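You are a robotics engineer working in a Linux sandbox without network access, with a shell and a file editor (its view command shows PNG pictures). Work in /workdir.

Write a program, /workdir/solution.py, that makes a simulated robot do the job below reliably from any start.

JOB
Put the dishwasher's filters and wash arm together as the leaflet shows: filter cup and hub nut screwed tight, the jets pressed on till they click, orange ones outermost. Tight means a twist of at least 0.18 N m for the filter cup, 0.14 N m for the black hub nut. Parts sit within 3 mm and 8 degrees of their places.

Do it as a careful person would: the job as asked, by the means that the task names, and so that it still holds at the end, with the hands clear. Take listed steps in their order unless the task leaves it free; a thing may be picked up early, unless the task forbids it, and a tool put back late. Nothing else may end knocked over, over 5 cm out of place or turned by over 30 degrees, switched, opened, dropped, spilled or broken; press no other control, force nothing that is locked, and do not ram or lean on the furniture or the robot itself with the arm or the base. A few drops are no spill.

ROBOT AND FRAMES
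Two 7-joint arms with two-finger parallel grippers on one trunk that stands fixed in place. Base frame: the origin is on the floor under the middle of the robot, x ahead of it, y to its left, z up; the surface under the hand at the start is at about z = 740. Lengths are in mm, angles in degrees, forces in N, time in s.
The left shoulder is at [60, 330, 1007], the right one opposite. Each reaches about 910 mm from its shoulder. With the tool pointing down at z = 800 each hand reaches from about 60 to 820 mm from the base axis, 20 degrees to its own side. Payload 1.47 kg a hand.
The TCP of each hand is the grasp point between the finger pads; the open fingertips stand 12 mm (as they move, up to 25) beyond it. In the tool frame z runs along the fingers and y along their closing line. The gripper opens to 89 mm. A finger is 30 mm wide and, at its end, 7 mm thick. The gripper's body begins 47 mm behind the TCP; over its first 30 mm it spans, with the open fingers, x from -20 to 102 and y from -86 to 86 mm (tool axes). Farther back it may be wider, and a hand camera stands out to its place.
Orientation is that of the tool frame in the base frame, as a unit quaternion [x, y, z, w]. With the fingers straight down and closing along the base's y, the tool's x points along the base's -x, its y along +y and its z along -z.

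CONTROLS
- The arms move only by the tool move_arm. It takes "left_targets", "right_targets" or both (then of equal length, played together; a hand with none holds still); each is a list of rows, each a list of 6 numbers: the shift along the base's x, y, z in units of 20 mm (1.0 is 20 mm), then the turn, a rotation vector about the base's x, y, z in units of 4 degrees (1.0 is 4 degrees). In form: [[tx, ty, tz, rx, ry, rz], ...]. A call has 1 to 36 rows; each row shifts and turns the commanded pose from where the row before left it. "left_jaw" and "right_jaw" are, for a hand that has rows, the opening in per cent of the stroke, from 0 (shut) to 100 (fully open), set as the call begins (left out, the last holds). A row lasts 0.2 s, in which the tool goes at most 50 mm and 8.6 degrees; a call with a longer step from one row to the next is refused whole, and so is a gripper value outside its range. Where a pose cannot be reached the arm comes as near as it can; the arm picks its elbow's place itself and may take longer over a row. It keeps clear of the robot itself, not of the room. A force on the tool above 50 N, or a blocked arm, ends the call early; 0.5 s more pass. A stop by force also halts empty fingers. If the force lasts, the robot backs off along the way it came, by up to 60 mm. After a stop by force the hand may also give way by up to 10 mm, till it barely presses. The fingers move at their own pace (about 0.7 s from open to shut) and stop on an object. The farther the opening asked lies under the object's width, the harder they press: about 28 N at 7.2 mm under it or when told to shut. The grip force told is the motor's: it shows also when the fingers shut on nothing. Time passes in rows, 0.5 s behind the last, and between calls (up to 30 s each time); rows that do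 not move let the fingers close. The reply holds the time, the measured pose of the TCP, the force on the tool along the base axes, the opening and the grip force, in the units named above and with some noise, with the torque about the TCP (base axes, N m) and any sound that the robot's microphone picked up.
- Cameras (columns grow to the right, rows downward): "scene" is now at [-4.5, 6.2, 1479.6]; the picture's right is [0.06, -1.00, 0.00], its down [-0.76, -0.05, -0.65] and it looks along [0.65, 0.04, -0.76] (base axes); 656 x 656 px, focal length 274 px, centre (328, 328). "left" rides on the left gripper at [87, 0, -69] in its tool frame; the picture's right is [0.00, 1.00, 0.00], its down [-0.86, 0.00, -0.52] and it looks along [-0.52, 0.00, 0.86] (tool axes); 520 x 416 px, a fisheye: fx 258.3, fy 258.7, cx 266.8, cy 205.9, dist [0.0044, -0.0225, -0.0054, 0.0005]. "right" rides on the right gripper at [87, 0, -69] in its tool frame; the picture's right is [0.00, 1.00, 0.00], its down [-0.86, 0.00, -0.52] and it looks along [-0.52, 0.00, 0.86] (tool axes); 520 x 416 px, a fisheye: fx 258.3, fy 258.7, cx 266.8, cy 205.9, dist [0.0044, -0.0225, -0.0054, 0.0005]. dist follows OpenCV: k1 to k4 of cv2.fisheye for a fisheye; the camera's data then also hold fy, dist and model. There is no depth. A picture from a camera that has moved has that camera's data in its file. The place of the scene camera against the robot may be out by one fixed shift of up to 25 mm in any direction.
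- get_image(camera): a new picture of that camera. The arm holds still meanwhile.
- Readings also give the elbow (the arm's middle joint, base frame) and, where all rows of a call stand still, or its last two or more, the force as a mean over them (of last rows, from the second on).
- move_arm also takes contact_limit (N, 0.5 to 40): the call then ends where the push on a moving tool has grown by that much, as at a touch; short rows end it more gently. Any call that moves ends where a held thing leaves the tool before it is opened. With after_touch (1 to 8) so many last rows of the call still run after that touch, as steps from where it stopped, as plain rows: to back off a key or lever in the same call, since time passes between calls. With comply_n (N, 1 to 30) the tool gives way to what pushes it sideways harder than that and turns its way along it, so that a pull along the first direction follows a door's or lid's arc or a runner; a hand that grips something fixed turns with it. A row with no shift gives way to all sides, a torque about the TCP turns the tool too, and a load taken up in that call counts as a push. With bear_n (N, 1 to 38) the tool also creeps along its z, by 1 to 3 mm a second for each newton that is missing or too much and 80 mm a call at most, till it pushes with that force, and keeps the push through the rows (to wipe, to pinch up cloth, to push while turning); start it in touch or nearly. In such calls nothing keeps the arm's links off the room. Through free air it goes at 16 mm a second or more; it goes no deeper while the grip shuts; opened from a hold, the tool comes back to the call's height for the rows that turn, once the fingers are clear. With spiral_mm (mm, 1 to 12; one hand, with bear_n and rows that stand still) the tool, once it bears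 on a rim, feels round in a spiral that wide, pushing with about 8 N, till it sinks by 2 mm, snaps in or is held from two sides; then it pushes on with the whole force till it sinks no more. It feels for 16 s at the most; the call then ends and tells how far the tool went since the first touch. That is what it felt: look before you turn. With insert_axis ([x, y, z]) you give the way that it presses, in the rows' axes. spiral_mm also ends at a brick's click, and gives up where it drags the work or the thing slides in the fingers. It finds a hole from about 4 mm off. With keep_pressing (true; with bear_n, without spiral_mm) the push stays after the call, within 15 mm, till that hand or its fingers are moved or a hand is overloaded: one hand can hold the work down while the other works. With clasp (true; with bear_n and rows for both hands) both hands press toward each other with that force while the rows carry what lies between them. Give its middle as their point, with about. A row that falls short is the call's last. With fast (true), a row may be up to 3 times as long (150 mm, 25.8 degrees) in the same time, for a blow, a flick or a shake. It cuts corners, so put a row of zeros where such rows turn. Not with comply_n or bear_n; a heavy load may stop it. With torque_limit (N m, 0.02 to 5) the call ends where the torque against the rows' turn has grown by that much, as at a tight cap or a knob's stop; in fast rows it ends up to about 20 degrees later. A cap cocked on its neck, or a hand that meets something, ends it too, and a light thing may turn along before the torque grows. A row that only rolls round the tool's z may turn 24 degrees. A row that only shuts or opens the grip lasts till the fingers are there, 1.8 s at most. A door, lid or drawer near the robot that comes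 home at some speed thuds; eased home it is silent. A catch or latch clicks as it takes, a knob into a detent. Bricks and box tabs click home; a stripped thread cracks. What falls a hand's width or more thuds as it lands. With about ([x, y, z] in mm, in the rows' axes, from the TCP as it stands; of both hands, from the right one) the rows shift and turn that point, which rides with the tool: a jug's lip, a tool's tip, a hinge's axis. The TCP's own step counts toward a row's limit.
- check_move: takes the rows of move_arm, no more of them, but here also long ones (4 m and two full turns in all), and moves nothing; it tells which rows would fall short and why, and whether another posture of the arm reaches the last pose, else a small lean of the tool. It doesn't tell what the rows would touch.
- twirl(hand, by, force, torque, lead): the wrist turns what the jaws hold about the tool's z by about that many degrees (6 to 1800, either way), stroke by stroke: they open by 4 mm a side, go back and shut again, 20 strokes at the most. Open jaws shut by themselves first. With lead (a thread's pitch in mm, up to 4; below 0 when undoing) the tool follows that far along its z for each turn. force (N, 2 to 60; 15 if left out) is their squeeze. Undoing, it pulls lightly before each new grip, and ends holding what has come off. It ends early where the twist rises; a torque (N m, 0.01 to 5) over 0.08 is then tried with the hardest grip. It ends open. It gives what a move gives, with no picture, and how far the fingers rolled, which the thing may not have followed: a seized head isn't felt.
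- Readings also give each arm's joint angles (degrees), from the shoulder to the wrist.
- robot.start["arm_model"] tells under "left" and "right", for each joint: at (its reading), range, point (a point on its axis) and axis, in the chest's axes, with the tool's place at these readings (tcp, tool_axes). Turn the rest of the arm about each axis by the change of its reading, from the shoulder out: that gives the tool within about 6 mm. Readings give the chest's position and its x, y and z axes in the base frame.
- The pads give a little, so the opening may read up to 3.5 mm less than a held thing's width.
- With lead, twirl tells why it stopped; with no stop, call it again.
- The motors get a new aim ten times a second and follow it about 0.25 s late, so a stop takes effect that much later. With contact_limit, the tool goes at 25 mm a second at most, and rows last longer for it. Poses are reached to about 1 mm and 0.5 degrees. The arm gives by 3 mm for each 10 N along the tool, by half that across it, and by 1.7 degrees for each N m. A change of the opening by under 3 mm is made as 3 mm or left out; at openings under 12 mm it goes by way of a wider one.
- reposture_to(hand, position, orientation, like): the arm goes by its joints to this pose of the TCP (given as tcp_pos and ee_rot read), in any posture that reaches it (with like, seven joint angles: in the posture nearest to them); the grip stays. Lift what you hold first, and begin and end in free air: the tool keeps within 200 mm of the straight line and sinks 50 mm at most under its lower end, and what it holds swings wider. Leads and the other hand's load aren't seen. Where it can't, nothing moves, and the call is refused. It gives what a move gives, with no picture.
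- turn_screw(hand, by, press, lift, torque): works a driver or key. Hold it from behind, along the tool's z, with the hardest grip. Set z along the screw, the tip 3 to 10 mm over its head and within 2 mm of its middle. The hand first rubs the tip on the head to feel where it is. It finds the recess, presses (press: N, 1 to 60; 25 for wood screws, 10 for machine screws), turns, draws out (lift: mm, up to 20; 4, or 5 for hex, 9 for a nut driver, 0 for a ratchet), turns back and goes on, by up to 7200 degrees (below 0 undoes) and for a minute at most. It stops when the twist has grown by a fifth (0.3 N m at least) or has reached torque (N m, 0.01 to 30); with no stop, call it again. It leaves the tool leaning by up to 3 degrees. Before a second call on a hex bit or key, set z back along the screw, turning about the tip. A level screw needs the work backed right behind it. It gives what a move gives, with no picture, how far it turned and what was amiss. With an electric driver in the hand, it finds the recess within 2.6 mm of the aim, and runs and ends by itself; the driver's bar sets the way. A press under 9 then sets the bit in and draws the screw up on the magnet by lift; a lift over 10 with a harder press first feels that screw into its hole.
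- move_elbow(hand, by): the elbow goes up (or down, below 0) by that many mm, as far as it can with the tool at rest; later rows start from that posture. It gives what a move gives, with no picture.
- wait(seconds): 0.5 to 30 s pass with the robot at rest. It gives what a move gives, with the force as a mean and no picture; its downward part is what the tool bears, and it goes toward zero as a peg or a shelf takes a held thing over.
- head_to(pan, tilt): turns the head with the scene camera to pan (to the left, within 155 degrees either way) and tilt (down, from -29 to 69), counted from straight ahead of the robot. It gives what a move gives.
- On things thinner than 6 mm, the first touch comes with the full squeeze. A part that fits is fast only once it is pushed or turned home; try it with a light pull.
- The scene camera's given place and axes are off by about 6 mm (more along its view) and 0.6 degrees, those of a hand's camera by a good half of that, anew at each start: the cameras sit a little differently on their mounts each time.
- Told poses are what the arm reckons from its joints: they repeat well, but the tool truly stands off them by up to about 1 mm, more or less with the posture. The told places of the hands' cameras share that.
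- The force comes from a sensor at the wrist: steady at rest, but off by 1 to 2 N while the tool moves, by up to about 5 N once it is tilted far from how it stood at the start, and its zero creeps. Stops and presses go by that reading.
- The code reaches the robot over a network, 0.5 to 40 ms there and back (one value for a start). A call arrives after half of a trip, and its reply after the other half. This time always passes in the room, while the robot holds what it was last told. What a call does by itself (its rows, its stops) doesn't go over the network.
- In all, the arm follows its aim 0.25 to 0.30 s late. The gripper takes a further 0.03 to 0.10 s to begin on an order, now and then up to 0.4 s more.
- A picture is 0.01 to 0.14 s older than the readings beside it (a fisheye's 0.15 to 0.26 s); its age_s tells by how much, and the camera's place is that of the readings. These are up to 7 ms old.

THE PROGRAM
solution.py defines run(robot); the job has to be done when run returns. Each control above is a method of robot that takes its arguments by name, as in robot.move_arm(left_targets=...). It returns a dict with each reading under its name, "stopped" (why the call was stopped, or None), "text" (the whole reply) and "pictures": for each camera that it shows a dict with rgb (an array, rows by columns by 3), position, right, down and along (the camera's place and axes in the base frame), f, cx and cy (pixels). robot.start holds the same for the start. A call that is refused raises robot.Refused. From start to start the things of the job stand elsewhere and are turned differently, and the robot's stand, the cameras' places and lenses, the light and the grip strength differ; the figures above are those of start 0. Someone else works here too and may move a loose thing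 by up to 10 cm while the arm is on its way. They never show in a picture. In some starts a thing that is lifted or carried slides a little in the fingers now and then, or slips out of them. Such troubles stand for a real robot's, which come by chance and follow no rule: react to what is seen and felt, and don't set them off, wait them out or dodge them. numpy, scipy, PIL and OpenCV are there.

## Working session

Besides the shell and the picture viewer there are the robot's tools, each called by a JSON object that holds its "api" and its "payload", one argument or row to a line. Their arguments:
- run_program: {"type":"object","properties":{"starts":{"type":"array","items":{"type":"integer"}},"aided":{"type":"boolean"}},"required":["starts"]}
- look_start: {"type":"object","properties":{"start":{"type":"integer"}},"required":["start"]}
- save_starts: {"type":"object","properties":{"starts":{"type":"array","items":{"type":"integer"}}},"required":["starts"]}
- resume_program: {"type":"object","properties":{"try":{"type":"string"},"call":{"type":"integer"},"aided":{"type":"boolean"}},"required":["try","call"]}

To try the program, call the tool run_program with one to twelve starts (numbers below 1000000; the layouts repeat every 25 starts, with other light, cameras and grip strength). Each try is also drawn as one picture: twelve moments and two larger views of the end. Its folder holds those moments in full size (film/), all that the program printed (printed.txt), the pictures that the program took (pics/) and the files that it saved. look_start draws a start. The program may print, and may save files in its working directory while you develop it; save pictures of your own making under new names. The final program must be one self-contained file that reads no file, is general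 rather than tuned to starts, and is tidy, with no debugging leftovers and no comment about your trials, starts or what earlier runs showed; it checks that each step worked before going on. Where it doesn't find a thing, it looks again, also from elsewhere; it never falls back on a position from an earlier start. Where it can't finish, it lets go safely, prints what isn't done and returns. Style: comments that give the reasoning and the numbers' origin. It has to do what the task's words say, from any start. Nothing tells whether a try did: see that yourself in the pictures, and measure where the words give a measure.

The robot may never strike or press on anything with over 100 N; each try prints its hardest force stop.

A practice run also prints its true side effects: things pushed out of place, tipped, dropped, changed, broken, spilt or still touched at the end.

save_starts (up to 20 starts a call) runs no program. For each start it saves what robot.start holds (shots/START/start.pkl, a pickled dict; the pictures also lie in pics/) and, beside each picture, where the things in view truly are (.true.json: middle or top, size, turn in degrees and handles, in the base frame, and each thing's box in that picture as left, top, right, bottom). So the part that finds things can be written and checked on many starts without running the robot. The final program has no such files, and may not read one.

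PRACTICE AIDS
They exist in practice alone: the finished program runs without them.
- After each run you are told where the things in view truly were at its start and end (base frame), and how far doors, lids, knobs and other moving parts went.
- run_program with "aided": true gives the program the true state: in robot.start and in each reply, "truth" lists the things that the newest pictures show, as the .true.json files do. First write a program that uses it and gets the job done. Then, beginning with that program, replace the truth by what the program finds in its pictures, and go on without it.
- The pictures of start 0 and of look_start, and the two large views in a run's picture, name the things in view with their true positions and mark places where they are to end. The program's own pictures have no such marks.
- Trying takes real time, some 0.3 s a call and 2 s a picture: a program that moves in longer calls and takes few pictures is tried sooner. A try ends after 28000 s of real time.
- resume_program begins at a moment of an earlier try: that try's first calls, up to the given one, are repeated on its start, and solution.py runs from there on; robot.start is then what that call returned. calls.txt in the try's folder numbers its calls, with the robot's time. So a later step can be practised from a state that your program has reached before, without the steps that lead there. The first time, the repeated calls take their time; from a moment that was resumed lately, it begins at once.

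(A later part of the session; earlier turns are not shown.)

```bash
cd /workdir; wc -l src/*.py solution.py; cat /tmp/topple.py; cat src/f_job.py
```

```text
    87 src/a_geom.py
   192 src/b_parts.py
   231 src/c_vision.py
   293 src/d_hand.py
    94 src/e_plan.py
   599 src/f_job.py
  1566 solution.py
  3062 total


def topple(job, thing):
    """Experiment: tip the part 72 degrees away from upright."""
    points = job.obstacles([thing]); kind = thing.kind
    hand = job.nearest_hand(thing); job.locate(hand, thing)
    hold = Hold(0, 0, 0, 2 * kind.radius); x, y, z = thing.T[:3, 2]; gs = []
    for yaw in range(0, 360, 15) if z > 0.99 else math.degrees(math.atan2(y, x)) + np.array([0, -9, 9]):
        T = tool(*apply(thing.T, kind.waist), yaw, LEANS[0]) @ pose(8)
        corner = apply(T, [15, 0, fingertip(hold.width)])[2]
        T = T @ pose(z=(max(kind.lowest(thing.T) + 1.5, apply(thing.T, kind.waist)[2] - 14) - corner) / T[2, 2])
        gs.append(Grasp(strain(hand, T, hold.width + OPENING, points) + 3 * abs(T[:2, 1] @ [x, y]), hand, hold, T))
    grasp = min(gs, key=lambda g: g.cost)
    end = tool(0, 0, 0, 0, LEANS[1]); end = raised(end, -kind.lowest(end @ inv(grasp.T) @ thing.T))
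    T = job.place_for(thing, hand, end)
    note('TOPPLE', kind.name, hand.name, where(T))
    job.take(thing, grasp); job.set_down(hand, T); job.locate(hand, thing)


def run(robot):
    job = Job(robot); job.persist(job.get_bearings)
    for kind, n in ((ORANGE_JET, 2), (NUT, 2), (YELLOW_JET, 2), (CUP, 1), (STRAINER, 1), (RING, 1)):
        try:
            job.free_hands()
            thing = min((t for t in job.loose if t.kind is kind), key=lambda t: job.nearest_hand(t).arm.stretch(t.T[:3, 3]))
            for _ in range(n): topple(job, thing)
            print(kind.name, 'toppled to', round(tilt_of(thing.T)), end=': ')
            for _ in range(3):
                if thing.fallen: job.tip_up(thing); print(round(tilt_of(thing.T)), end=' ')
            print()
        except Trouble as t:
            print('EXP', t); note('EXP', t); job.free_hands(); job.take_stock(job.sweep())
    job.park()


# ---------------------------------------------------------------- the job

LOOSE_PARTS = [SCREEN, WASH_ARM, CUP, STRAINER, RING, YELLOW_JET, YELLOW_JET, ORANGE_JET, ORANGE_JET, NUT]
# Places on the sump: x, then the height of the part's foot as it passes over the rim or the
# spindle, where it comes to rest when set on, and where it ends.
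Seat = collections.namedtuple("Seat", "x over rest end")
SEATS = {SCREEN: Seat(0, 112, 40, 40), CUP: Seat(WELL, 42.2, 18.2, 14), STRAINER: Seat(WELL, 54, 40, 40),
         RING: Seat(SPINDLE, 112, 74, 74), WASH_ARM: Seat(SPINDLE, 112, 82.7, 82.7),
         NUT: Seat(SPINDLE, 112, 110.9, 98.5)}
# The pitch of each thread, and the twist to tighten to: the task's least with a margin.
THREADS = {CUP: (4, 0.18 + 0.12), NUT: (2, 0.14 + 0.10)}
# The parts have about 0.8 mm of play in their seats; these are the offsets at which to feel for one.
SEARCH = [np.zeros(2)] + [apply(pose(yaw=yaw + 30 * radius), [radius, 0, 0])[:2]
                          for radius in (1, 2) for yaw in (0, 180, 120, 300, 240, 60)]
PLAY = 5  # the wash arm rocks by this angle on its hub, which takes an outer peg 10 mm down


class Job:
    def __init__(self, robot):
        self.hands = [Hand(robot, name, self.obstacles) for name in ("left", "right")]
        self.sump = self.leaflet = None
        self.loose, self.mounted = [], []
        self.seen_by = None  # the hand whose pictures gave the unit's place
        self.jets = {}  # the jet on each peg
        self.tight = []  # the kinds that have been screwed tight
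        self.fence = np.zeros((0, 3))
        self.table = None  # its near right and far left corner

    def things(self, without=()):
        return [t for t in [self.leaflet, self.sump, *self.mounted, *self.loose] if t and t not in without]

    def obstacles(self, without=()):
        return np.vstack([self.fence] + [apply(t.T, t.kind.skin) for t in self.things(without)])

    def use(self, hand):
        """Take the other hand out of this one's way."""
        for other in self.hands:
            if other is not hand:
                other.fly(other.rest)
        return hand

    # ---- finding things

    def sweep(self, shift=0):
        """Pictures of the whole table from 290 mm above it, where nothing is in the way."""
        views = []
        for hand, (outer, inner) in zip(self.hands, ((420, 120), (-350, -90))):
            self.use(hand).jaws(88.8)
            for x, y in ((400, outer), (640, outer), (640, inner), (400, inner)):
                views += hand.look_round((x - shift, y + shift), 1030, (30 + shift, 150 + shift, 270 + shift))
        return views

    def get_bearings(self):
        """Learn the table, the leaflet and the cameras, then find the parts."""
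        views, self.sump, self.loose = self.sweep(), None, []
        middle = at_height(np.mgrid[380:700:10, -350:420:10].reshape(2, -1).T, TABLE)
        for hand in self.hands:
            hand.camera.table = np.median(np.vstack([
                view.pick(view.shades(), view.project(middle[view.is_open(middle)]))
                for view in views if view.camera is hand.camera]), 0)
        patches = ndimage.label(ndimage.binary_opening(plan_view(views, TABLE, ["table"])[0] > 0.5, iterations=4))[0]
        cells = np.argwhere(patches == np.bincount(patches[patches > 0]).argmax())
        self.table = np.array([(XS[i], YS[j]) for i, j in (cells.min(0), cells.max(0))])
        # A wall may stand close beside the table.
        self.fence = np.array(list(itertools.product(range(90, 1100, 25), self.table[:, 1] + [-45, 45],
                                                     range(740, 1200, 25))))
        self.leaflet = next((Thing(LEAFLET, T) for T in candidates(LEAFLET, views, LEAFLET.colours)), None)
        for kind in [SUMP] + LOOSE_PARTS:  # by colour alone, which is good enough to calibrate by
            self.loose += [Thing(kind, T) for T in candidates(kind, views, kind.colours, self.things())[:1]]
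        for hand in reversed(self.hands):
            large = [t.T[:3, 3] for t in self.loose if t.kind.radius > 30] or [np.array([500, 0])]
            spot = min(large, key=hand.arm.stretch)
            views += self.use(hand).look_round(spot, 950, (30, 120, 210, 300))
            views += hand.look_round(spot, 890, (60, 150, 240, 330))
            share = fit(self.loose, [view for view in views if view.camera is hand.camera], [5, 5, 0, 0, 0, 5], camera=hand.camera)
            note("calibrated", hand.name, share, step_between(np.eye(4), hand.camera.mount))  #DBG
        self.loose = []
        self.take_stock(views)

    def take_stock(self, views):
        """Find the sump and all parts that are not on it yet; look again if one is missing."""
        wanted = list(LOOSE_PARTS)
        for thing in self.mounted:
            wanted.remove(thing.kind)
        self.loose = []
        for again in (True, False):
            self.find_sump(views)
            for kind in list(wanted):
                thing = find(kind, views, self.things())
                if thing:
                    self.loose.append(thing)
                    wanted.remove(kind)
            if not (again and (wanted or not self.sump)):
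                break
            views = views + self.sweep(45)
        note("stock", [(t.kind.name, where(t.T)) for t in self.things()], "missing", [k.name for k in wanted])  #DBG

    def find_sump(self, views):
        colours = SUMP.colours + [colour for thing in self.mounted for colour in thing.kind.colours]
        for T in candidates(SUMP, views, colours, self.things([self.sump] + self.mounted))[:3]:
            tries = [self.carried_to(T @ pose(yaw=yaw)) for yaw in (0, 180)]
            mark = min(1, len(self.mounted))  # the screen if it is on, else the sump
            shares = [fit([unit[mark]], views, ON_TABLE, others=unit[mark + 1:]) for unit in tries]
            if max(shares) > GOOD_FIT:
                T = tries[np.argmax(shares)][mark].T
                self.put_sump(T @ inv(self.mounted[0].T) @ self.sump.T if mark else T)
                return
        raise Trouble("the sump is nowhere to be seen")

    def carried_to(self, T):
        """The sump and what is on it, as they would be with the sump at T."""
        return [Thing(SUMP, T)] + [Thing(t.kind, T @ inv(self.sump.T) @ t.T) for t in self.mounted]

    def put_sump(self, T):
        self.sump = self.sump or Thing(SUMP, T)
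        for thing, moved in zip([self.sump] + self.mounted, self.carried_to(T)):
            thing.T = moved.T

    def measure(self, thing, views, slack=ON_TABLE):
        """Where the views show this thing, if it is still near its known place."""
        seen = Thing(thing.kind, thing.T)
        share = fit([seen], views, slack, others=self.things([thing]))
        note("  measure", thing.kind.name, len(views), share, where(seen.T), "change", step_between(thing.T, seen.T))  #DBG
        if share < GOOD_FIT:
            raise Lost(f"the {thing.kind.name} is not where it was")
        return seen.T

    def measure_sump(self, views):
        """The screen, once it is on, has the clearer outline; the spindle then corrects for its play."""
        if not self.mounted:
            return self.measure(self.sump, views)
        screen = self.mounted[0]
        sump, *unit = self.carried_to(self.measure(screen, views) @ inv(screen.T) @ self.sump.T)
        share = fit([sump], views, [0.5, 0.5, 0.2, 0, 0, 0.2], (2, 2), unit)
        note("  sump", share, where(sump.T), "spindle", apply(sump.T, [SPINDLE, 0, 0]), "screen", step_between(np.eye(4), inv(sump.T) @ unit[0].T))  #DBG
        return sump.T

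    def locate(self, hand, thing):
        """Measure a loose part from all sides; once more if it was not in the middle of the pictures."""
        hold, others = HOLDS[thing.kind], self.things([thing])
        for _ in range(2):
            views = self.use(hand).look_round(apply(thing.T, [hold.x, 0, 0]), TABLE + hold.top + 65)
            seen = find(thing.kind, views, others, [] if thing.fallen else [thing.T])
            if not seen:
                raise Lost(f"the {thing.kind.name} is not where it was")
            note("  locate", thing.kind.name, where(seen.T), "tilt", tilt_of(seen.T), "moved", apart(seen.T, thing.T))  #DBG
            before, thing.T = thing.T, seen.T
            if apart(before, thing.T) < 25:
                return

    # ---- taking and setting down

    def reach_round(self, thing, grasp):
        """Bring the open fingers down on both sides of the thing."""
        hand = self.use(grasp.hand)
        if grasp.cost == math.inf:
            raise Trouble(f"the {hand.name} hand cannot take the {thing.kind.name} where it is")
        hand.jaws(grasp.hold.width + OPENING)
        hand.fly(raised(grasp.T, APPROACH))
        if hand.glide(grasp.T, stride=5, contact_limit=5):
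            raise Lost(f"the fingers met something on their way to the {thing.kind.name}")

    def pinch(self, thing, grasp):
        grasp.hand.jaws(0)
        grasp.hand.feel()
        if abs(grasp.hand.width - grasp.hold.width) > 3.5:
            raise Lost(f"the fingers closed to {grasp.hand.width:.0f} mm on the {thing.kind.name}")

    def take(self, thing, grasp):
        hand = grasp.hand
        self.reach_round(thing, grasp)
        if apart(self.measure(thing, [hand.look()], [5, 5, 0, 0, 0, 2]), thing.T) > 1.5:
            raise Trouble(f"the {thing.kind.name} has been moved")
        self.pinch(thing, grasp)
        # The jaws have drawn the part into their middle and turned it square to them.
        ahead = apply(inv(hand.pose), grasp.T[:3, 3]) * [1, 0, 1]
        hand.held, hand.grip = thing, inv(thing.T) @ grasp.T @ pose(*-ahead)
        thing.T = hand.pose @ inv(hand.grip)
        note("  taken", thing.kind.name, "width", hand.width, "off", ahead)  #DBG
        hand.glide(raised(hand.pose, APPROACH), stride=8)

    def let_go(self, hand, rise=APPROACH):
        hand.held = None
        hand.jaws(hand.width + OPENING)
        hand.glide(raised(hand.pose, rise), stride=10)

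    def set_down(self, hand, T):
        """Put the held thing on the table, with the tool at T."""
        hand.carry(raised(T, APPROACH))
        hand.glide(raised(T, -6), stride=3, contact_limit=4)
        self.let_go(hand)

    def place_for(self, thing, hand, grip, suits=lambda T: True):
        """The tool's pose for putting a thing, held so, on the nearest free place that suits."""
        points, width = self.obstacles([thing]), max(hand.width, HOLDS[thing.kind].width) + OPENING
        low, high = self.table + [[thing.kind.radius + 60], [-thing.kind.radius - 60]]
        places = np.mgrid[max(low[0], 260):720:20, low[1]:high[1]:20].reshape(2, -1).T
        for x, y in sorted(places, key=lambda place: norm(place - thing.T[:2, 3])):
            for yaw in sorted(range(-180, 180, 30), key=abs):
                T = pose(x, y, TABLE, yaw_of(thing.T) + yaw)
                if gap(points, T, thing.kind.boxes) > 25 and strain(hand, T @ grip, width, points) < 1.5 and suits(T):
                    return T @ grip
        raise Trouble(f"there is no free place for the {thing.kind.name}")

    def shift(self, thing, suits):
        """Move a thing to the nearest free place that suits."""
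        points = self.obstacles([thing])
        self.locate(any_grasp(self.hands, thing, points).hand, thing)
        if not thing.fallen:
            grasp = any_grasp(self.hands, thing, points)
            T = self.place_for(thing, grasp.hand, inv(thing.T) @ grasp.T, suits)
            note("shift", thing.kind.name, grasp.hand.name, where(thing.T), "to", where(T), "lean", 180 - tilt_of(grasp.T))  #DBG
            self.take(thing, grasp)
            self.set_down(grasp.hand, T)

    def tip_up(self, thing):
        """Turn a fallen part toward upright as far as the hand can lean; its weight does the rest."""
        points = self.obstacles([thing])
        hand = righting_grasp(self.hands, thing, points).hand
        self.locate(hand, thing)
        if thing.fallen:
            grasp = righting_grasp([hand], thing, points)
            end = tool(0, 0, 0, 0, max(LEANS[1], LEANS[0] - tilt_of(thing.T)))
            end = raised(end, -thing.kind.lowest(end @ inv(grasp.T) @ thing.T))
            T = self.place_for(thing, hand, end)
            note("tip up", thing.kind.name, hand.name, tilt_of(thing.T), where(thing.T), "to", where(T))  #DBG
            self.take(thing, grasp)
            self.set_down(hand, T)
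            self.locate(hand, thing)

    # ---- the steps

    def handy(self, T):
        """Whether the unit can be built with the sump at T."""
        work = apply(T, [(SPINDLE + INNER_PEG, 0, 0), (WELL, 0, 0), (SPINDLE - OUTER_PEG, 0, 0)])
        # Beyond 650 mm the arm is too soft for pressing.
        if not any(all(300 < hand.arm.stretch(point) < 650 for point in work) for hand in self.hands):
            return False
        hub = T @ pose(SPINDLE)
        walls = self.obstacles(self.loose + [self.sump])
        if norm(walls[walls[:, 2] > TABLE + 70, :2] - hub[:2, 3], axis=1).min() < WASH_ARM.radius + 25:
< truncated lines 286-352 >
...ame} has moved")
        hand.glide(raised(T, 6) @ hand.grip, stride=5, contact_limit=4)

    def feel_in(self, hand, goal):
        """Lower the held part to the tool's pose `goal`. Where it lands on a rim, it is lifted and tried
        beside the place where it went deepest. Tells whether it went in."""
        centre, deepest, offsets = [0, 0], math.inf, list(SEARCH)
        while offsets:
            x, y = centre + offsets.pop(0)
            hand.glide(pose(x, y, (hand.pose - goal)[2, 3] + 3) @ goal, stride=3)
            hand.glide(pose(x, y, -4) @ goal, stride=2, contact_limit=4)
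            *landed, short = (hand.pose - goal)[:3, 3]
            note("  seated", hand.held.kind.name, x, y, "off", (hand.pose - goal)[:3, 3], "F", hand.read("ft_force"))  #DBG
            if short < 2.5:
                return True
            if short < deepest - 1.2:
                centre, deepest, offsets = landed, short, list(SEARCH[1:])
        return False

    def set_on(self, kind):
        """Bring a part onto its seat, or onto the start of its thread, and keep hold of it."""
        seat = SEATS[kind]
        hand, thing = self.fetch(kind, self.sump.T @ pose(seat.x, 0, seat.end), seat.over - seat.end)
        rest, fall = self.sump.T @ pose(seat.x, 0, seat.rest), seat.over - seat.rest
        self.hover(hand, raised(rest, fall))
        if not self.feel_in(hand, rest @ hand.grip):
            hand.glide(raised(rest, fall + 18) @ hand.grip, stride=5)
            raise Trouble(f"the {kind.name} does not go into its seat")
        self.loose.remove(thing)
        self.mounted.append(thing)
        hand.held, thing.T = None, rest
        return hand

    def take_again(self, thing):
        """Grip a part that is on the sump already, without lifting it."""
        hand = self.nearest_hand(thing)
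        thing.T = self.measure(thing, self.locate_unit(hand), [1, 1, 5, 1, 1, 0])
        grasp = best_grasp(hand, thing.kind, thing.T, self.obstacles([thing]))
        self.reach_round(thing, grasp)
        self.pinch(thing, grasp)
        return hand

    def mount(self, kind):
        """Put a part on the sump, screw it tight if it has a thread, and see that it sits."""
        hand = None if self.on_sump(kind) else self.set_on(kind)
        thing, seat = self.on_sump(kind), SEATS[kind]
        if kind in THREADS and kind not in self.tight:
            if hand and abs(hand.grip[2, 3] - tool_at(np.eye(4), HOLDS[kind], 0)[2, 3]) > 2:
                hand = self.let_go(hand)  # it has slid too far to be turned in this grip
            hand = hand or self.take_again(thing)
            self.screw(hand, thing)
            self.tight.append(kind)
            thing.T = self.sump.T @ pose(seat.x, 0, seat.end)
        if hand:
            self.let_go(hand)
        views = self.locate_unit(hand or self.nearest_hand(thing))
        self.check_seat(thing, self.sump.T @ pose(seat.x, 0, seat.end), views)

    def check_seat(self, thing, seat, views):
        """The task allows 3 mm and 8 degrees; half a millimetre of that is left for the measuring."""
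        seen = inv(seat) @ self.measure(thing, views, [2, 2, 2, 2, 2, 3])
        note("  CHECK", thing.kind.name, step_between(np.eye(4), seen))  #DBG
        if norm(seen[:3, 3]) > 2.5 or tilt_of(seen) > 7:
            raise Trouble(f"the {thing.kind.name} sits {norm(seen[:3, 3]):.1f} mm and {tilt_of(seen):.0f} degrees off")

    def screw(self, hand, thing):
        """Turn the gripped part clockwise, stroke by stroke, till it is tight."""
        (pitch, tight), hold = THREADS[thing.kind], HOLDS[thing.kind]
        end = self.sump.T[2, 3] + SEATS[thing.kind].end
        start, depth, opening = hand.aim, thing.T[2, 3] - end, hold.width + 9
        points = self.obstacles([thing])
        ahead, back = free_turning(hand, raised(start, -depth), opening, points[points[:, 2] > end + hold.tips])
        note("  screw range", ahead, back)  #DBG
        if ahead + back < 30:
            raise Trouble(f"the hand has no room to turn the {thing.kind.name}")
        expected, turned, roll, snug = depth / pitch * 360, 0, 0, False
        while turned < expected + 720:
            if roll > ahead - 15:
                hand.jaws(opening)
                count = math.ceil((roll + back) / 22)
                mend = raised(start, -min(depth, pitch * turned / 360))[:3, 3] - hand.aim[:3, 3]
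                hand.move([np.r_[mend, 0, 0, roll + back] / count] * count)
                hand.jaws(0)
                roll = -back
            before, fast = hand.pose, expected - 180 - turned
            if snug:
                twist = hand.tighten(tight, min(ahead - roll, 50))
                if twist >= tight:
                    return
                snug = twist > 0.1  # else the thread had only rubbed
            else:  # a stop comes 0.25 s late, so the last half turn is slow
                stroke, stride = (min(ahead - roll, fast), 15) if fast > 15 else (min(ahead - roll, 108), 3)
                count, sink = math.ceil(stroke / stride), pitch / 360 * (turned < expected)
                snug = hand.move([np.array([0, 0, -sink, 0, 0, -1]) * stroke / count] * count, torque_limit=0.08)
                note("  stroke", round(turned), round(stroke), hand.pose[:3, 3] - start[:3, 3], hand.read("ft_force"), hand.read("ft_torque"), snug)  #DBG
            gone = (yaw_of(before) - yaw_of(hand.pose) + 15) % 360 - 15
            turned, roll = turned + max(gone, 5), roll + gone
        raise Trouble(f"the {thing.kind.name} does not come tight")

    def locate_unit(self, hand, point=None):
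        """Measure the sump and the wash arm in pictures from all sides of the spindle, or of a point."""
        point = apply(self.sump.T, [SPINDLE, 0, 0]) if point is None else point
        views = self.use(hand).look_round(point, 900)
        self.put_sump(self.measure_sump(views))
        arm = self.on_sump(WASH_ARM)
        if arm:
            tries = (Thing(WASH_ARM, arm.T @ pose(yaw=turn)) for turn in sorted(range(-88, 90, 4), key=abs))
            seen = next((t for t in tries if fit([t], views, [1, 1, 1, 0, 0, 10], others=self.things([arm])) > 0.7), None)
            if not seen:
                raise Lost("the wash arm is not to be seen on the spindle")
            note("  arm", where(seen.T), step_between(arm.T, seen.T))  #DBG
            self.put_arm(seen.T)
        self.seen_by = hand
        return views

    def put_arm(self, T):
        moved = T @ inv(self.on_sump(WASH_ARM).T)
        for thing in self.mounted:
            if thing.kind in (WASH_ARM, YELLOW_JET, ORANGE_JET):
                thing.T = moved @ thing.T

    def on_sump(self, kind):
        return next((thing for thing in self.mounted if thing.kind is kind), None)

    def nearest_hand(self, thing):
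        return min(self.hands, key=lambda hand: abs(hand.arm.stretch(thing.T[:3, 3]) - 450))

    def line_up(self, end, within=2):
        """Turn the wash arm along the sump, with this end (1 or -1 on its x) over the well."""
        arm, hold = self.on_sump(WASH_ARM), HOLDS[WASH_ARM]
        hand, opening = self.nearest_hand(arm), hold.width + OPENING
        if not self.seen_by:
            self.locate_unit(hand)
        for _ in range(5):
            # A half turn goes clockwise, the way that cannot undo the nut.
            turn = wrap(yaw_of(self.sump.T) + 90 * (1 + end) - yaw_of(arm.T) + 60) - 60
            if abs(turn) < within:
                return
            points, options = self.obstacles([arm]), []
            for grasp in (best_grasp(hand, WASH_ARM, arm.T, points, [way]) for way in (0, 180)):
                if grasp.cost < math.inf:
                    ahead, back = free_turning(hand, grasp.T, opening, self.obstacles([arm, *self.jets.values()]))
                    options.append((float(np.clip(turn, -ahead, back)), grasp))
            turn, grasp = max(options, key=lambda option: abs(option[0]), default=(0, None))
            if not turn:
                raise Trouble("the hand cannot turn the wash arm")
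            self.reach_round(arm, grasp)
            self.pinch(arm, grasp)
            count = math.ceil(abs(turn) / 10)
            hand.move([[0, 0, 0, 0, 0, turn / count]] * count)
            self.put_arm(arm.T @ pose(yaw=yaw_of(hand.pose) - yaw_of(grasp.T)))
            self.let_go(hand)
            self.locate_unit(hand)
        raise Trouble("the wash arm does not stay in line")

    def peg(self, x):
        """The seat of the jet at x on the wash arm."""
        return self.on_sump(WASH_ARM).T @ pose(x, 0, 14)

    def rocked(self, x, tilt):
        """How the wash arm moves when the peg at x is pushed down."""
        hub = self.on_sump(WASH_ARM).T @ pose(z=14)
        return hub @ pose(pitch=np.sign(x) * tilt) @ inv(hub)

    def rock_down(self, hand, x, touch):
        """Come down to the pose `touch` over a peg, then follow that peg till it bears."""
        hand.heard = ""
        for step in range(PLAY + 9):
            T = self.rocked(x, min(step, PLAY)) @ raised(touch, min(0, PLAY - step))
            if hand.glide(T, stride=3, contact_limit=6) or hand.feel() > 2.5:
                note("  rock", step, hand.read("ft_force"))  #DBG
                return
        hand.glide(raised(touch, APPROACH), stride=5)
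        raise Trouble("the peg is not where it was")

    def start_jet(self, kind, x):
        """Set a jet on a peg, and press it as hard as the grip allows: it slides from 21 N on."""
        hand, thing = self.fetch(kind, self.peg(x), 9)
        self.hover(hand, raised(self.peg(x), 9))
        checkpoint(self, f"press{x:.0f}", hand)  #DBG
        for along, across in (0, 0), (-2, 0), (2, 0), (0, -2), (0, 2):  # the peg's tip leads it in from 2 mm off
            touch = self.peg(x) @ pose(along, across, 7.5) @ hand.grip
            self.rock_down(hand, x, touch)
            for _ in range(4):  # lightly, so that the hand follows the peg's lead before the jet cocks
                hand.bear(8)
            hand.press(9)
            # By now a jet that is on its peg stands lower than this pose, one on the peg's rim 1 to 2 mm higher.
            proud = (hand.pose - self.rocked(x, PLAY) @ touch)[2, 3]
            note("  proud", proud, hand.read("ft_force"), "off", apply(inv(self.rocked(x, PLAY) @ touch), hand.pose[:3, 3]))  #DBG
            if proud < 0.6:
                clicked = hand.press(18, hand.pose)
                hand.ease()
                self.loose.remove(thing)
                self.mounted.append(thing)
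                self.jets[x], thing.T = thing, raised(self.peg(x), 4)
                self.let_go(hand)
                return clicked
            hand.ease()
            hand.glide(raised(touch, 6), stride=3)
        hand.glide(raised(touch, APPROACH), stride=5)
        raise Trouble(f"the {kind.name} does not find its peg")

    def drive_jet(self, hand, x):
        """Press on a jet's top with the shut fingertips."""
        jet, points = self.jets[x], self.obstacles([self.jets[x]])
        top = self.peg(x) @ pose(z=6 + HOLDS[jet.kind].top + fingertip(0))
        touch = min((top @ tool(0, 0, 0, turn) for turn in range(0, 360, 30)),
                    key=lambda T: strain(hand, raised(T, -5), 0, points))
        hand.jaws(0)
        hand.fly(raised(touch, APPROACH))
        self.rock_down(hand, x, touch)
        clicked = hand.press(36)
        hand.ease()
        hand.glide(raised(hand.pose, APPROACH), stride=5)
        hand.jaws(40)
        return clicked

    def press_jet(self, kind, x):
        """Press a jet onto the wash arm's peg at x till it clicks, and see that it sits."""
        self.line_up(np.sign(x) if kind is ORANGE_JET else -1, 10)
        clicked = x not in self.jets and self.start_jet(kind, x)
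        jet = self.jets[x]
        hand = self.nearest_hand(jet)
        for last in (False, True):
            views = self.locate_unit(hand, self.peg(x)[:3, 3])
            middle = apply(self.peg(x), [(0, 0, 8)])
            if sum(view.shows(kind.colours, view.project(middle))[0] for view in views) < len(views) / 2:
                self.mounted.remove(self.jets.pop(x))
                raise Lost(f"the {kind.name} has come off its peg")
            note("  jet", step_between(self.peg(x), (lambda t: (fit([t], views, [2, 2, 4, 20, 20, 0]), t.T)[1])(Thing(kind, raised(self.peg(x), 3)))))  #DBG
            if clicked or last:
                jet.T = self.peg(x)
                return self.check_seat(jet, self.peg(x), views)
            clicked = self.drive_jet(hand, x)

    def persist(self, step, *arguments):
        """Carry out a step; where it goes wrong, free the hands, look again and repeat it."""
        lost = False
        for _ in range(8):
            try:
                self.free_hands()
                if lost and step != self.park:
                    self.take_stock(self.sweep())
                return step(*arguments)
            except Trouble as trouble:
                print(f"Trying again: {trouble}.")
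                note("TROUBLE", trouble)  #DBG
                lost, self.seen_by = isinstance(trouble, Lost), None
        raise Trouble("it went wrong too often")

    def free_hands(self):
        for hand in self.hands:
            if hand.held:
                level = pose(*hand.held.T[:2, 3], hand.held.kind.lowest(hand.held.T), yaw_of(hand.held.T))
                self.set_down(hand, self.place_for(hand.held, hand, inv(level) @ hand.pose))
            elif hand.room(hand.pose, hand.width, self.obstacles()) < 20:
                self.let_go(hand, 45)

    def park(self):
        for hand in self.hands:
            hand.fly(hand.rest)

    def steps(self):
        """The leaflet's order."""
        return [("find the parts", self.get_bearings), ("place the sump", self.ready_sump),
                *[(f"mount the {kind.name}", self.mount, kind) for kind in SEATS],
                ("press on the first yellow jet", self.press_jet, YELLOW_JET, -INNER_PEG),
                ("press on the second yellow jet", self.press_jet, YELLOW_JET, INNER_PEG),
                ("press on the first orange jet", self.press_jet, ORANGE_JET, -OUTER_PEG),
                ("press on the second orange jet", self.press_jet, ORANGE_JET, OUTER_PEG),
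                ("turn the wash arm along the sump", self.line_up, 1)]

    def run(self, steps):
        try:
            while steps:
                checkpoint(self, f"{13 - len(steps)}")  #DBG
                self.persist(*steps[0][1:])
                steps.pop(0)
            print("The unit is put together.")
        except Trouble as trouble:
            print(f"Giving up, as {trouble}. Still to do: {', '.join(step[0] for step in steps)}.")
        try:
            self.persist(self.park)
        except Trouble as trouble:
            print(f"The hands are not parked, as {trouble}.")


def run(robot):
    job = Job(robot)
    job.run(job.steps())
```

```bash
cd /workdir; sed -n 238,312p src/f_job.py; cat src/d_hand.py
```

```text
        # Beyond 650 mm the arm is too soft for pressing.
        if not any(all(300 < hand.arm.stretch(point) < 650 for point in work) for hand in self.hands):
            return False
        hub = T @ pose(SPINDLE)
        walls = self.obstacles(self.loose + [self.sump])
        if norm(walls[walls[:, 2] > TABLE + 70, :2] - hub[:2, 3], axis=1).min() < WASH_ARM.radius + 25:
            return False
        # The nut and the jets have to be taken from beside the mounted wash arm.
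        late = np.array([t.T[:3, 3] for t in self.loose if t.kind in (NUT, YELLOW_JET, ORANGE_JET)]).reshape(-1, 3)
        return gap(late, hub, WASH_ARM.boxes) > 40

    def ready_sump(self):
        if not self.handy(self.sump.T):
            self.shift(self.sump, self.handy)

    def plan(self, thing, T, seat, over):
        """The best way to take a thing from T to a seat: its cost, the grasp, the tool's turn there."""
        points, hold, plans = self.obstacles([thing]), HOLDS[thing.kind], []
        for hand in self.hands:
            # The screen has to be held the same way round at both ends; the others are symmetric.
            # A jet is pinched across the wash arm: else it could cock and spin the arm away.
            for turns in ([0], [180]) if thing.kind is SCREEN else [turns_of(thing.kind if thing.kind in SEATS else WASH_ARM)]:
                cost, turn = min((strain(hand, tool_at(seat, hold, turn), hold.width + OPENING, points, over + 20), turn)
                                 for turn in turns)
                if cost < math.inf:
                    grasp = best_grasp(hand, thing.kind, T, points, turns if thing.kind is SCREEN else None)
                    plans.append((grasp.cost + 2 * cost, grasp, turn))
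        if not plans:
            raise Trouble(f"neither hand reaches the seat of the {thing.kind.name}")
        return min(plans, key=lambda plan: plan[0])

    def fetch(self, kind, seat, over):
        """Take up a part of this kind for a seat, which has to be approached from `over` above."""
        def handy(T):
            near = any(330 < hand.arm.stretch(apply(T, [HOLDS[kind].x, 0, 0])) < 660 for hand in self.hands
                       if hand.arm.stretch(seat[:3, 3]) < 700)
            return near and self.plan(thing, T, seat, over)[1].cost < 1.5

        spares = [thing for thing in self.loose if thing.kind is kind]
        if not spares:
            raise Lost(f"no {kind.name} is to be seen")
        thing = min(spares, key=lambda t: (t.fallen, self.plan(t, t.T, seat, over)[0]))
        if kind is STRAINER:  # which way its bar lies shows only from close by
            self.locate(self.nearest_hand(thing), thing)
        for _ in range(6):
            cost, grasp, turn = self.plan(thing, thing.T, seat, over)
            if thing.fallen:
                self.tip_up(thing)
            elif cost == math.inf:
                self.shift(thing, handy)
            else:
                note("fetch", kind.name, grasp.hand.name, "turn", turn)  #DBG
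                # Each hand has its own errors, and they change with its place: it has to see the seat itself.
                if self.seen_by is not grasp.hand or kind not in SEATS:
                    self.locate_unit(grasp.hand, seat[:3, 3])
                self.locate(grasp.hand, thing)
                grasp = best_grasp(grasp.hand, kind, thing.T, self.obstacles([thing]), [turn] if kind is SCREEN else None)
                if grasp.cost < math.inf and not thing.fallen:
                    thing.T = thing.T @ pose(yaw=yaw_of(grasp.T) - yaw_of(thing.T) - turn)  # held as the seat asks
                    self.take(thing, grasp)
                    return grasp.hand, thing
        raise Trouble(f"the {kind.name} cannot be brought into a position to be taken")

    def hover(self, hand, T):
        """Bring the held part over T, and see how it sits in the fingers and that the unit is still there."""
        hand.carry(raised(T, 18) @ hand.grip)
        view = hand.look()
        hand.check_grip(view)
        base = self.on_sump(WASH_ARM) or self.on_sump(SCREEN) or self.sump
        share = fit([Thing(base.kind, base.T)], [view], [2, 2, 1, 0, 0, 1], (4, 3, 2), self.things([base]))
        note("  base", base.kind.name, share)  #DBG
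        if share < 0.3:
            raise Trouble(f"the {base.kind.name} has moved")
        hand.glide(raised(T, 6) @ hand.grip, stride=5, contact_limit=4)



# ---------------------------------------------------------------- moving

APPROACH = 30  # the last stretch toward a part, and the first away from it, is straight


def rows(A, B, stride):
    """Equal steps from one pose to another, of that length and 8 degrees at most; 36 fill a call."""
    step = step_between(A, B)
    count = min(36, math.ceil(max(norm(step[:3]) / stride, norm(step[3:]) / 8, 1)))
    return [step / count] * count


class Arm:
    """The joints of one arm, from the model that the robot gives at the start."""

    def __init__(self, model, chest, side):
        self.side = side  # 1 is left, -1 right
        self.at = np.array(model["at"])
        self.limits = np.array(model["range"])
        self.points = np.array(model["point"]) + chest
        self.axes = np.array(model["axis"]) / norm(model["axis"], axis=1)[:, None]
        self.tcp = np.eye(4)
        self.tcp[:3, :3] = Rotation.from_matrix(np.transpose(model["tool_axes"])).as_matrix()
        self.tcp[:3, 3] = np.add(model["tcp"], chest)
        self.shoulder = self.points[0, :2]

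    def forward(self, joints):
        """The tool's pose, and how it changes with each joint (per radian)."""
        T, points, axes = np.eye(4), [], []
        for point, axis, turn in zip(self.points, self.axes, joints - self.at):
            points.append(apply(T, point))
            axes.append(T[:3, :3] @ axis)
            link = nudge([0, 0, 0, *(axis * turn)])
            link[:3, 3] = point - link[:3, :3] @ point
            T = T @ link
        T = T @ self.tcp
        return T, np.c_[np.cross(axes, T[:3, 3] - points), axes].T

    def way(self, start, end):
        """The tool's poses between two postures, about 20 mm or 7 degrees apart."""
        count = 2 + int(max(abs(end - start) / [1.7, 1.7, 1.7, 2.5, 7, 4, 7]))
        return [self.forward(joints)[0] for joints in np.linspace(start, end, count)]

    def bearing(self, point):
        x, y = point[:2] - self.shoulder
        return math.degrees(math.atan2(y, x))

    def stretch(self, point):
        return norm(point[:2] - self.shoulder)

    def solve(self, T):
        """Joints for this pose with the elbow straight up, clear of walls; else None."""
        if self.stretch(apply(T, [0, 0, -250])) < 230 or self.stretch(T[:3, 3]) > 900:  # wrist and TCP
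            return None
        bearing = self.bearing(T[:3, 3])
        joints = np.array([-self.side * bearing, 10, 0, 100, 0, 70, self.side * (yaw_of(T) - bearing) - 180])
        free = [0, 1, 3, 4, 5, 6]
        for _ in range(12):
            now, change = self.forward(joints)
            miss = step_between(now, T)
            if norm(miss) < 0.3:
                joints[6] = wrap(joints[6])
                inside = (joints > self.limits[:, 0] + 8) & (joints < self.limits[:, 1] - 8)
                # Under 36 degrees the elbow is nearly straight and the arm moves poorly.
                return joints if inside.all() and joints[3] > 36 else None
            turn = np.degrees(np.linalg.solve(change[:, free], np.r_[miss[:3], np.radians(miss[3:])]))
            joints[free] += turn * min(1, 30 / abs(turn).max())
        return None

    def drawn_in(self, T, distance):
        """The pose T, brought that much nearer to the shoulder."""
        return pose(*(self.shoulder - T[:2, 3]) / self.stretch(T[:3, 3]) * distance) @ T

    def above(self, T, z):
        """The pose T raised to z at least, and drawn in if it is out of reach there."""
        T = raised(T, max(0, z - T[2, 3]))
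        poses = (self.drawn_in(T, distance) for distance in range(0, 260, 20))
        return next((P for P in poses if self.solve(P) is not None), None)


class Hand:
    """One arm with its gripper and camera. `obstacles` gives points to keep clear of."""

    STILL = [0] * 6

    def __init__(self, robot, name, obstacles):
        self.robot, self.name, self.obstacles, self.reading = robot, name, obstacles, robot.start
        side = 1 if name == "left" else -1
        self.arm = Arm(robot.start["arm_model"][name], np.array(robot.start["chest position"]), side)
        self.camera = Camera()
        self.held = None  # the thing in the fingers
        self.grip = None  # the tool's pose in that thing's frame
        self.aim = self.pose  # what the arm was last told; it misses that by 0.3 mm, anew each time
        self.heard = ""
        # Close to its own shoulder and high up: clear of the other arm and of side walls.
        self.rest = self.rolled(270, 480, 1060, 25) if side > 0 else self.rolled(310, -370, 1060, 25)

    def rolled(self, x, y, z, roll):
        """Fingers down. At roll 0 the camera faces the shoulder, and the wrist is at its stop."""
        return tool(x, y, z, self.arm.bearing(np.array([x, y])) + self.arm.side * roll)

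    def read(self, name):
        return np.array(self.reading[f"{self.name}_{name}"])

    @property
    def pose(self):
        T = pose(*self.read("tcp_pos"))
        T[:3, :3] = Rotation.from_quat(self.read("ee_rot")).as_matrix()
        return T

    @property
    def width(self):
        return float(self.read("grip_width"))

    def call(self, control, aim, **arguments):
        """Run one control that leads to `aim`; tells whether it was stopped early."""
        try:
            self.reading = getattr(self.robot, control)(**arguments)
        except self.robot.Refused as refusal:
            raise Trouble(f"the {self.name} arm refused a move: {refusal}") from None
        self.aim = self.pose if self.reading["stopped"] else aim
        self.heard += str(self.reading.get("heard") or "")
        trace(self, control, arguments)  #DBG
        if self.held:
            self.held.T = self.pose @ inv(self.grip)
            if self.width < 3 or "left the tool" in str(self.reading["stopped"]):
                name, self.held = self.held.kind.name, None
                raise Lost(f"the {name} is no longer in the fingers")
        return bool(self.reading["stopped"])

    def move(self, steps, width=None, **options):
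        """Rows in mm and degrees. The jaws' full stroke is 88.8 mm."""
        options[f"{self.name}_targets"] = (np.array(steps) / [20, 20, 20, 4, 4, 4]).tolist()
        if width is not None:
            options[f"{self.name}_jaw"] = min(100.0, width / 0.888)
        return self.call("move_arm", functools.reduce(stepped, steps, self.aim), **options)

    def glide(self, T, stride=20, **options):
        """Straight to a pose nearby."""
        return self.move(rows(self.aim, T, stride), **options)

    def jaws(self, width):
        self.move([self.STILL], width)

    def feel(self):
        """Come to rest; gives the mean force that pushes the tool up."""
        self.call("wait", self.aim, seconds=0.5)
        return self.read("ft_force")[2]

    def bear(self, force, turn=0, line=None):
        """One step toward pushing along the tool with this force; gives the twist.

        Sideways the tool gives way, or acts as a spring of 5 N/mm that is tied to the z axis of `line`.
        """
        T = self.pose
        stray = np.zeros(3) if line is None else apply(inv(T), line[:3, 3]) * [1, 1, 0]
        x, y, z = self.read("ft_force") @ T[:3, :3]
        ahead = 0.3 * (force + z)  # the arm gives by at least 0.3 mm/N along the tool, 0.15 across
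        shift = T[:3, :3] @ ([0.15 * x, 0.15 * y, ahead] + 0.7 * stray)
        # It gives by swinging about its shoulder, 190 mm higher up, and so would slide outward.
        shift += (self.arm.drawn_in(T, ahead * 190 / self.arm.stretch(T[:3, 3])) - T)[:3, 3]
        self.move([[*shift, 0, 0, turn], self.STILL, self.STILL])
        return self.read("ft_torque")[2]

    def ease(self):
        """Take back what the arm has given under a push, so that it does not jump when it lets go."""
        self.glide(self.pose, stride=4)

    def tighten(self, twist, room):
        """Turn on in small steps till this twist is felt twice running, by `room` degrees at most.

        The sump would spin on the table from 0.15 N m on, so it is pushed down meanwhile.
        Gives the twist that was reached.
        """
        felt = [self.bear(14) for _ in range(3)]
        while min(felt[-2:]) < twist and room > 0:
            turn = np.clip(8 * (twist - felt[-1]), 0.6, 2) if felt[-1] < twist else 0
            felt.append(self.bear(14, -turn))
            room -= turn
        note("  tighten", np.array(felt))  #DBG
        self.ease()
        return min(felt[-2:])

    def press(self, limit, line=None):
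        """Push harder, by about 2 N a step, till there is a click or this force; tells whether it clicked."""
        for _ in range(30):
            force = self.read("ft_force")[2]
            if "snap" in self.heard or force > limit:
                break
            self.bear(force + 5, line=line)
            trace_press(self)  #DBG
        return "snap" in self.heard

    def check_grip(self, view):
        """See where the held part is, and allow for it if it has slid in the fingers."""
        def rate(down):
            seen = Thing(thing.kind, pose(*view.pose[:3, 1] * down) @ thing.T)
            share = fit([seen], [view], [4, 4, 4, 4, 4, 2], (4, 3, 2, 2))
            slid = norm(apply(seen.T - thing.T, thing.kind.skin), axis=1).max()
            return share - 0.01 * min(slid, 10), slid, seen.T

        thing = self.held
        share, slid, T = max(map(rate, (0, -3, 3, -6, 6)), key=lambda rated: rated[0])
        note("  inhand", thing.kind.name, share, "slid", slid, step_between(thing.T, T).reshape(2, 3).dot(self.pose[:3, :3]).ravel())  #DBG
        if share < 0.4:
            raise Trouble(f"the {thing.kind.name} sits askew in the fingers")
        if slid > 2:  # less than that is within the error of one picture
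            thing.T, self.grip = T, inv(T) @ self.pose

    def room(self, T, width, points, held=None):
        """The least gap between the points and the hand at T, with what it holds."""
        least = gap(points, T, finger_boxes(width) + HAND_BOXES)
        return min(least, gap(points, T @ inv(self.grip), held.kind.boxes)) if held else least

    def joints_for(self, T):
        joints = self.arm.solve(T)
        if joints is None:
            raise Trouble(f"the {self.name} hand does not reach {T[:3, 3].round()}")
        return joints

    def swing(self, T):
        """To a pose by the joints: along straight lines the elbow would stray."""
        if self.call("reposture_to", T, hand=self.name, position=T[:3, 3].tolist(), like=self.joints_for(T).tolist(),
                     orientation=Rotation.from_matrix(T[:3, :3]).as_quat().tolist()):
            raise Trouble(f"the {self.name} arm was stopped on its way")

    def fly(self, goal):
        """Take the empty hand to the goal, over whatever is in the way."""
        def room(T):
            return min(self.room(T, self.width, points), 2 * (T[2, 3] - 30 - TABLE))

        if norm(step_between(self.pose, goal)) < 2:
            return
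        points, now = self.obstacles(), self.read("joint angles")
        # The arm's model is good to 6 mm, and its path between two poses is not promised.
        offset = pose(*(self.pose - self.arm.forward(now)[0])[:3, 3])
        needed = min(20, room(self.pose), room(goal), room(offset @ goal)) - 2
        for z in range(760, 1100, 30):
            stops = [self.arm.above(T, z) for T in (self.pose, goal) if T[2, 3] < z] + [goal]
            if any(T is None for T in stops):
                continue
            joints = [now, *map(self.joints_for, stops)]
            if all(room(offset @ T) >= needed for leg in zip(joints, joints[1:]) for T in self.arm.way(*leg)):
                for T in stops:
                    self.swing(T)
                return
        raise Trouble(f"the {self.name} hand has no clear way to {goal[:3, 3].round()}")

    def carry(self, goal):
        """Take the held part there slowly and no higher than need be, so that a fall would be a small one."""
        def lowest_safe(T):
            floor = T[2, 3] + TABLE + APPROACH - self.held.kind.lowest(T @ inv(self.grip))
            rooms = {}
            for z in np.arange(floor, floor + 170, 8):
                rooms[z] = self.room(raised(T, z - T[2, 3]), self.width, points, self.held)
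                if rooms[z] > 15:
                    break
            if max(rooms.values()) < 3:
                raise Trouble(f"the {self.held.kind.name} cannot be carried to {goal[:3, 3].round()}")
            return max(rooms, key=rooms.get)

        points = self.obstacles([self.held])
        way = self.arm.way(self.read("joint angles"), self.joints_for(goal))
        way[0] = self.pose
        heights = ndimage.maximum_filter1d([lowest_safe(T) for T in way], 3)
        stops = [self.aim, *(raised(T, z - T[2, 3]) for T, z in zip(way, heights)), goal]
        steps = [step for leg in zip(stops, stops[1:]) for step in rows(*leg, 25)]
        for first in range(0, len(steps), 36):
            if self.move(steps[first:first + 36]):
                raise Trouble(f"the {self.name} arm was stopped on its way")
        note("  carried", len(steps), "top", heights.max(), "joints off", (self.read("joint angles") - self.joints_for(goal)).round())  #DBG
        self.swing(goal)  # back to the posture in which the seat was measured

    def look(self):
        self.feel()  # the picture is up to 0.26 s old, so the arm has to be at rest first
        picture = self.robot.get_image(camera=self.name)["pictures"][self.name]
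        keep(self, picture)  #DBG
        return View(self.camera, picture, self.pose, self.width)

    def look_round(self, point, z, rolls=(60, 180, 300)):
        """Pictures from all sides of a point: errors of the camera's place then cancel."""
        points, views = self.obstacles(), []
        turned = self.arm.side * (yaw_of(self.pose) - self.arm.bearing(self.pose[:3, 3])) % 360
        for roll in sorted(rolls, reverse=bool(turned > 180)):
            for rise, back in sorted(itertools.product(range(0, 200, 20), range(0, 150, 30)), key=sum):
                T = self.arm.above(self.arm.drawn_in(self.rolled(*point[:2], z, roll), back), z + rise)
                if T is not None and self.room(T, self.width, points) > 22:
                    self.fly(T)
                    views.append(self.look())
                    break
        return views
```

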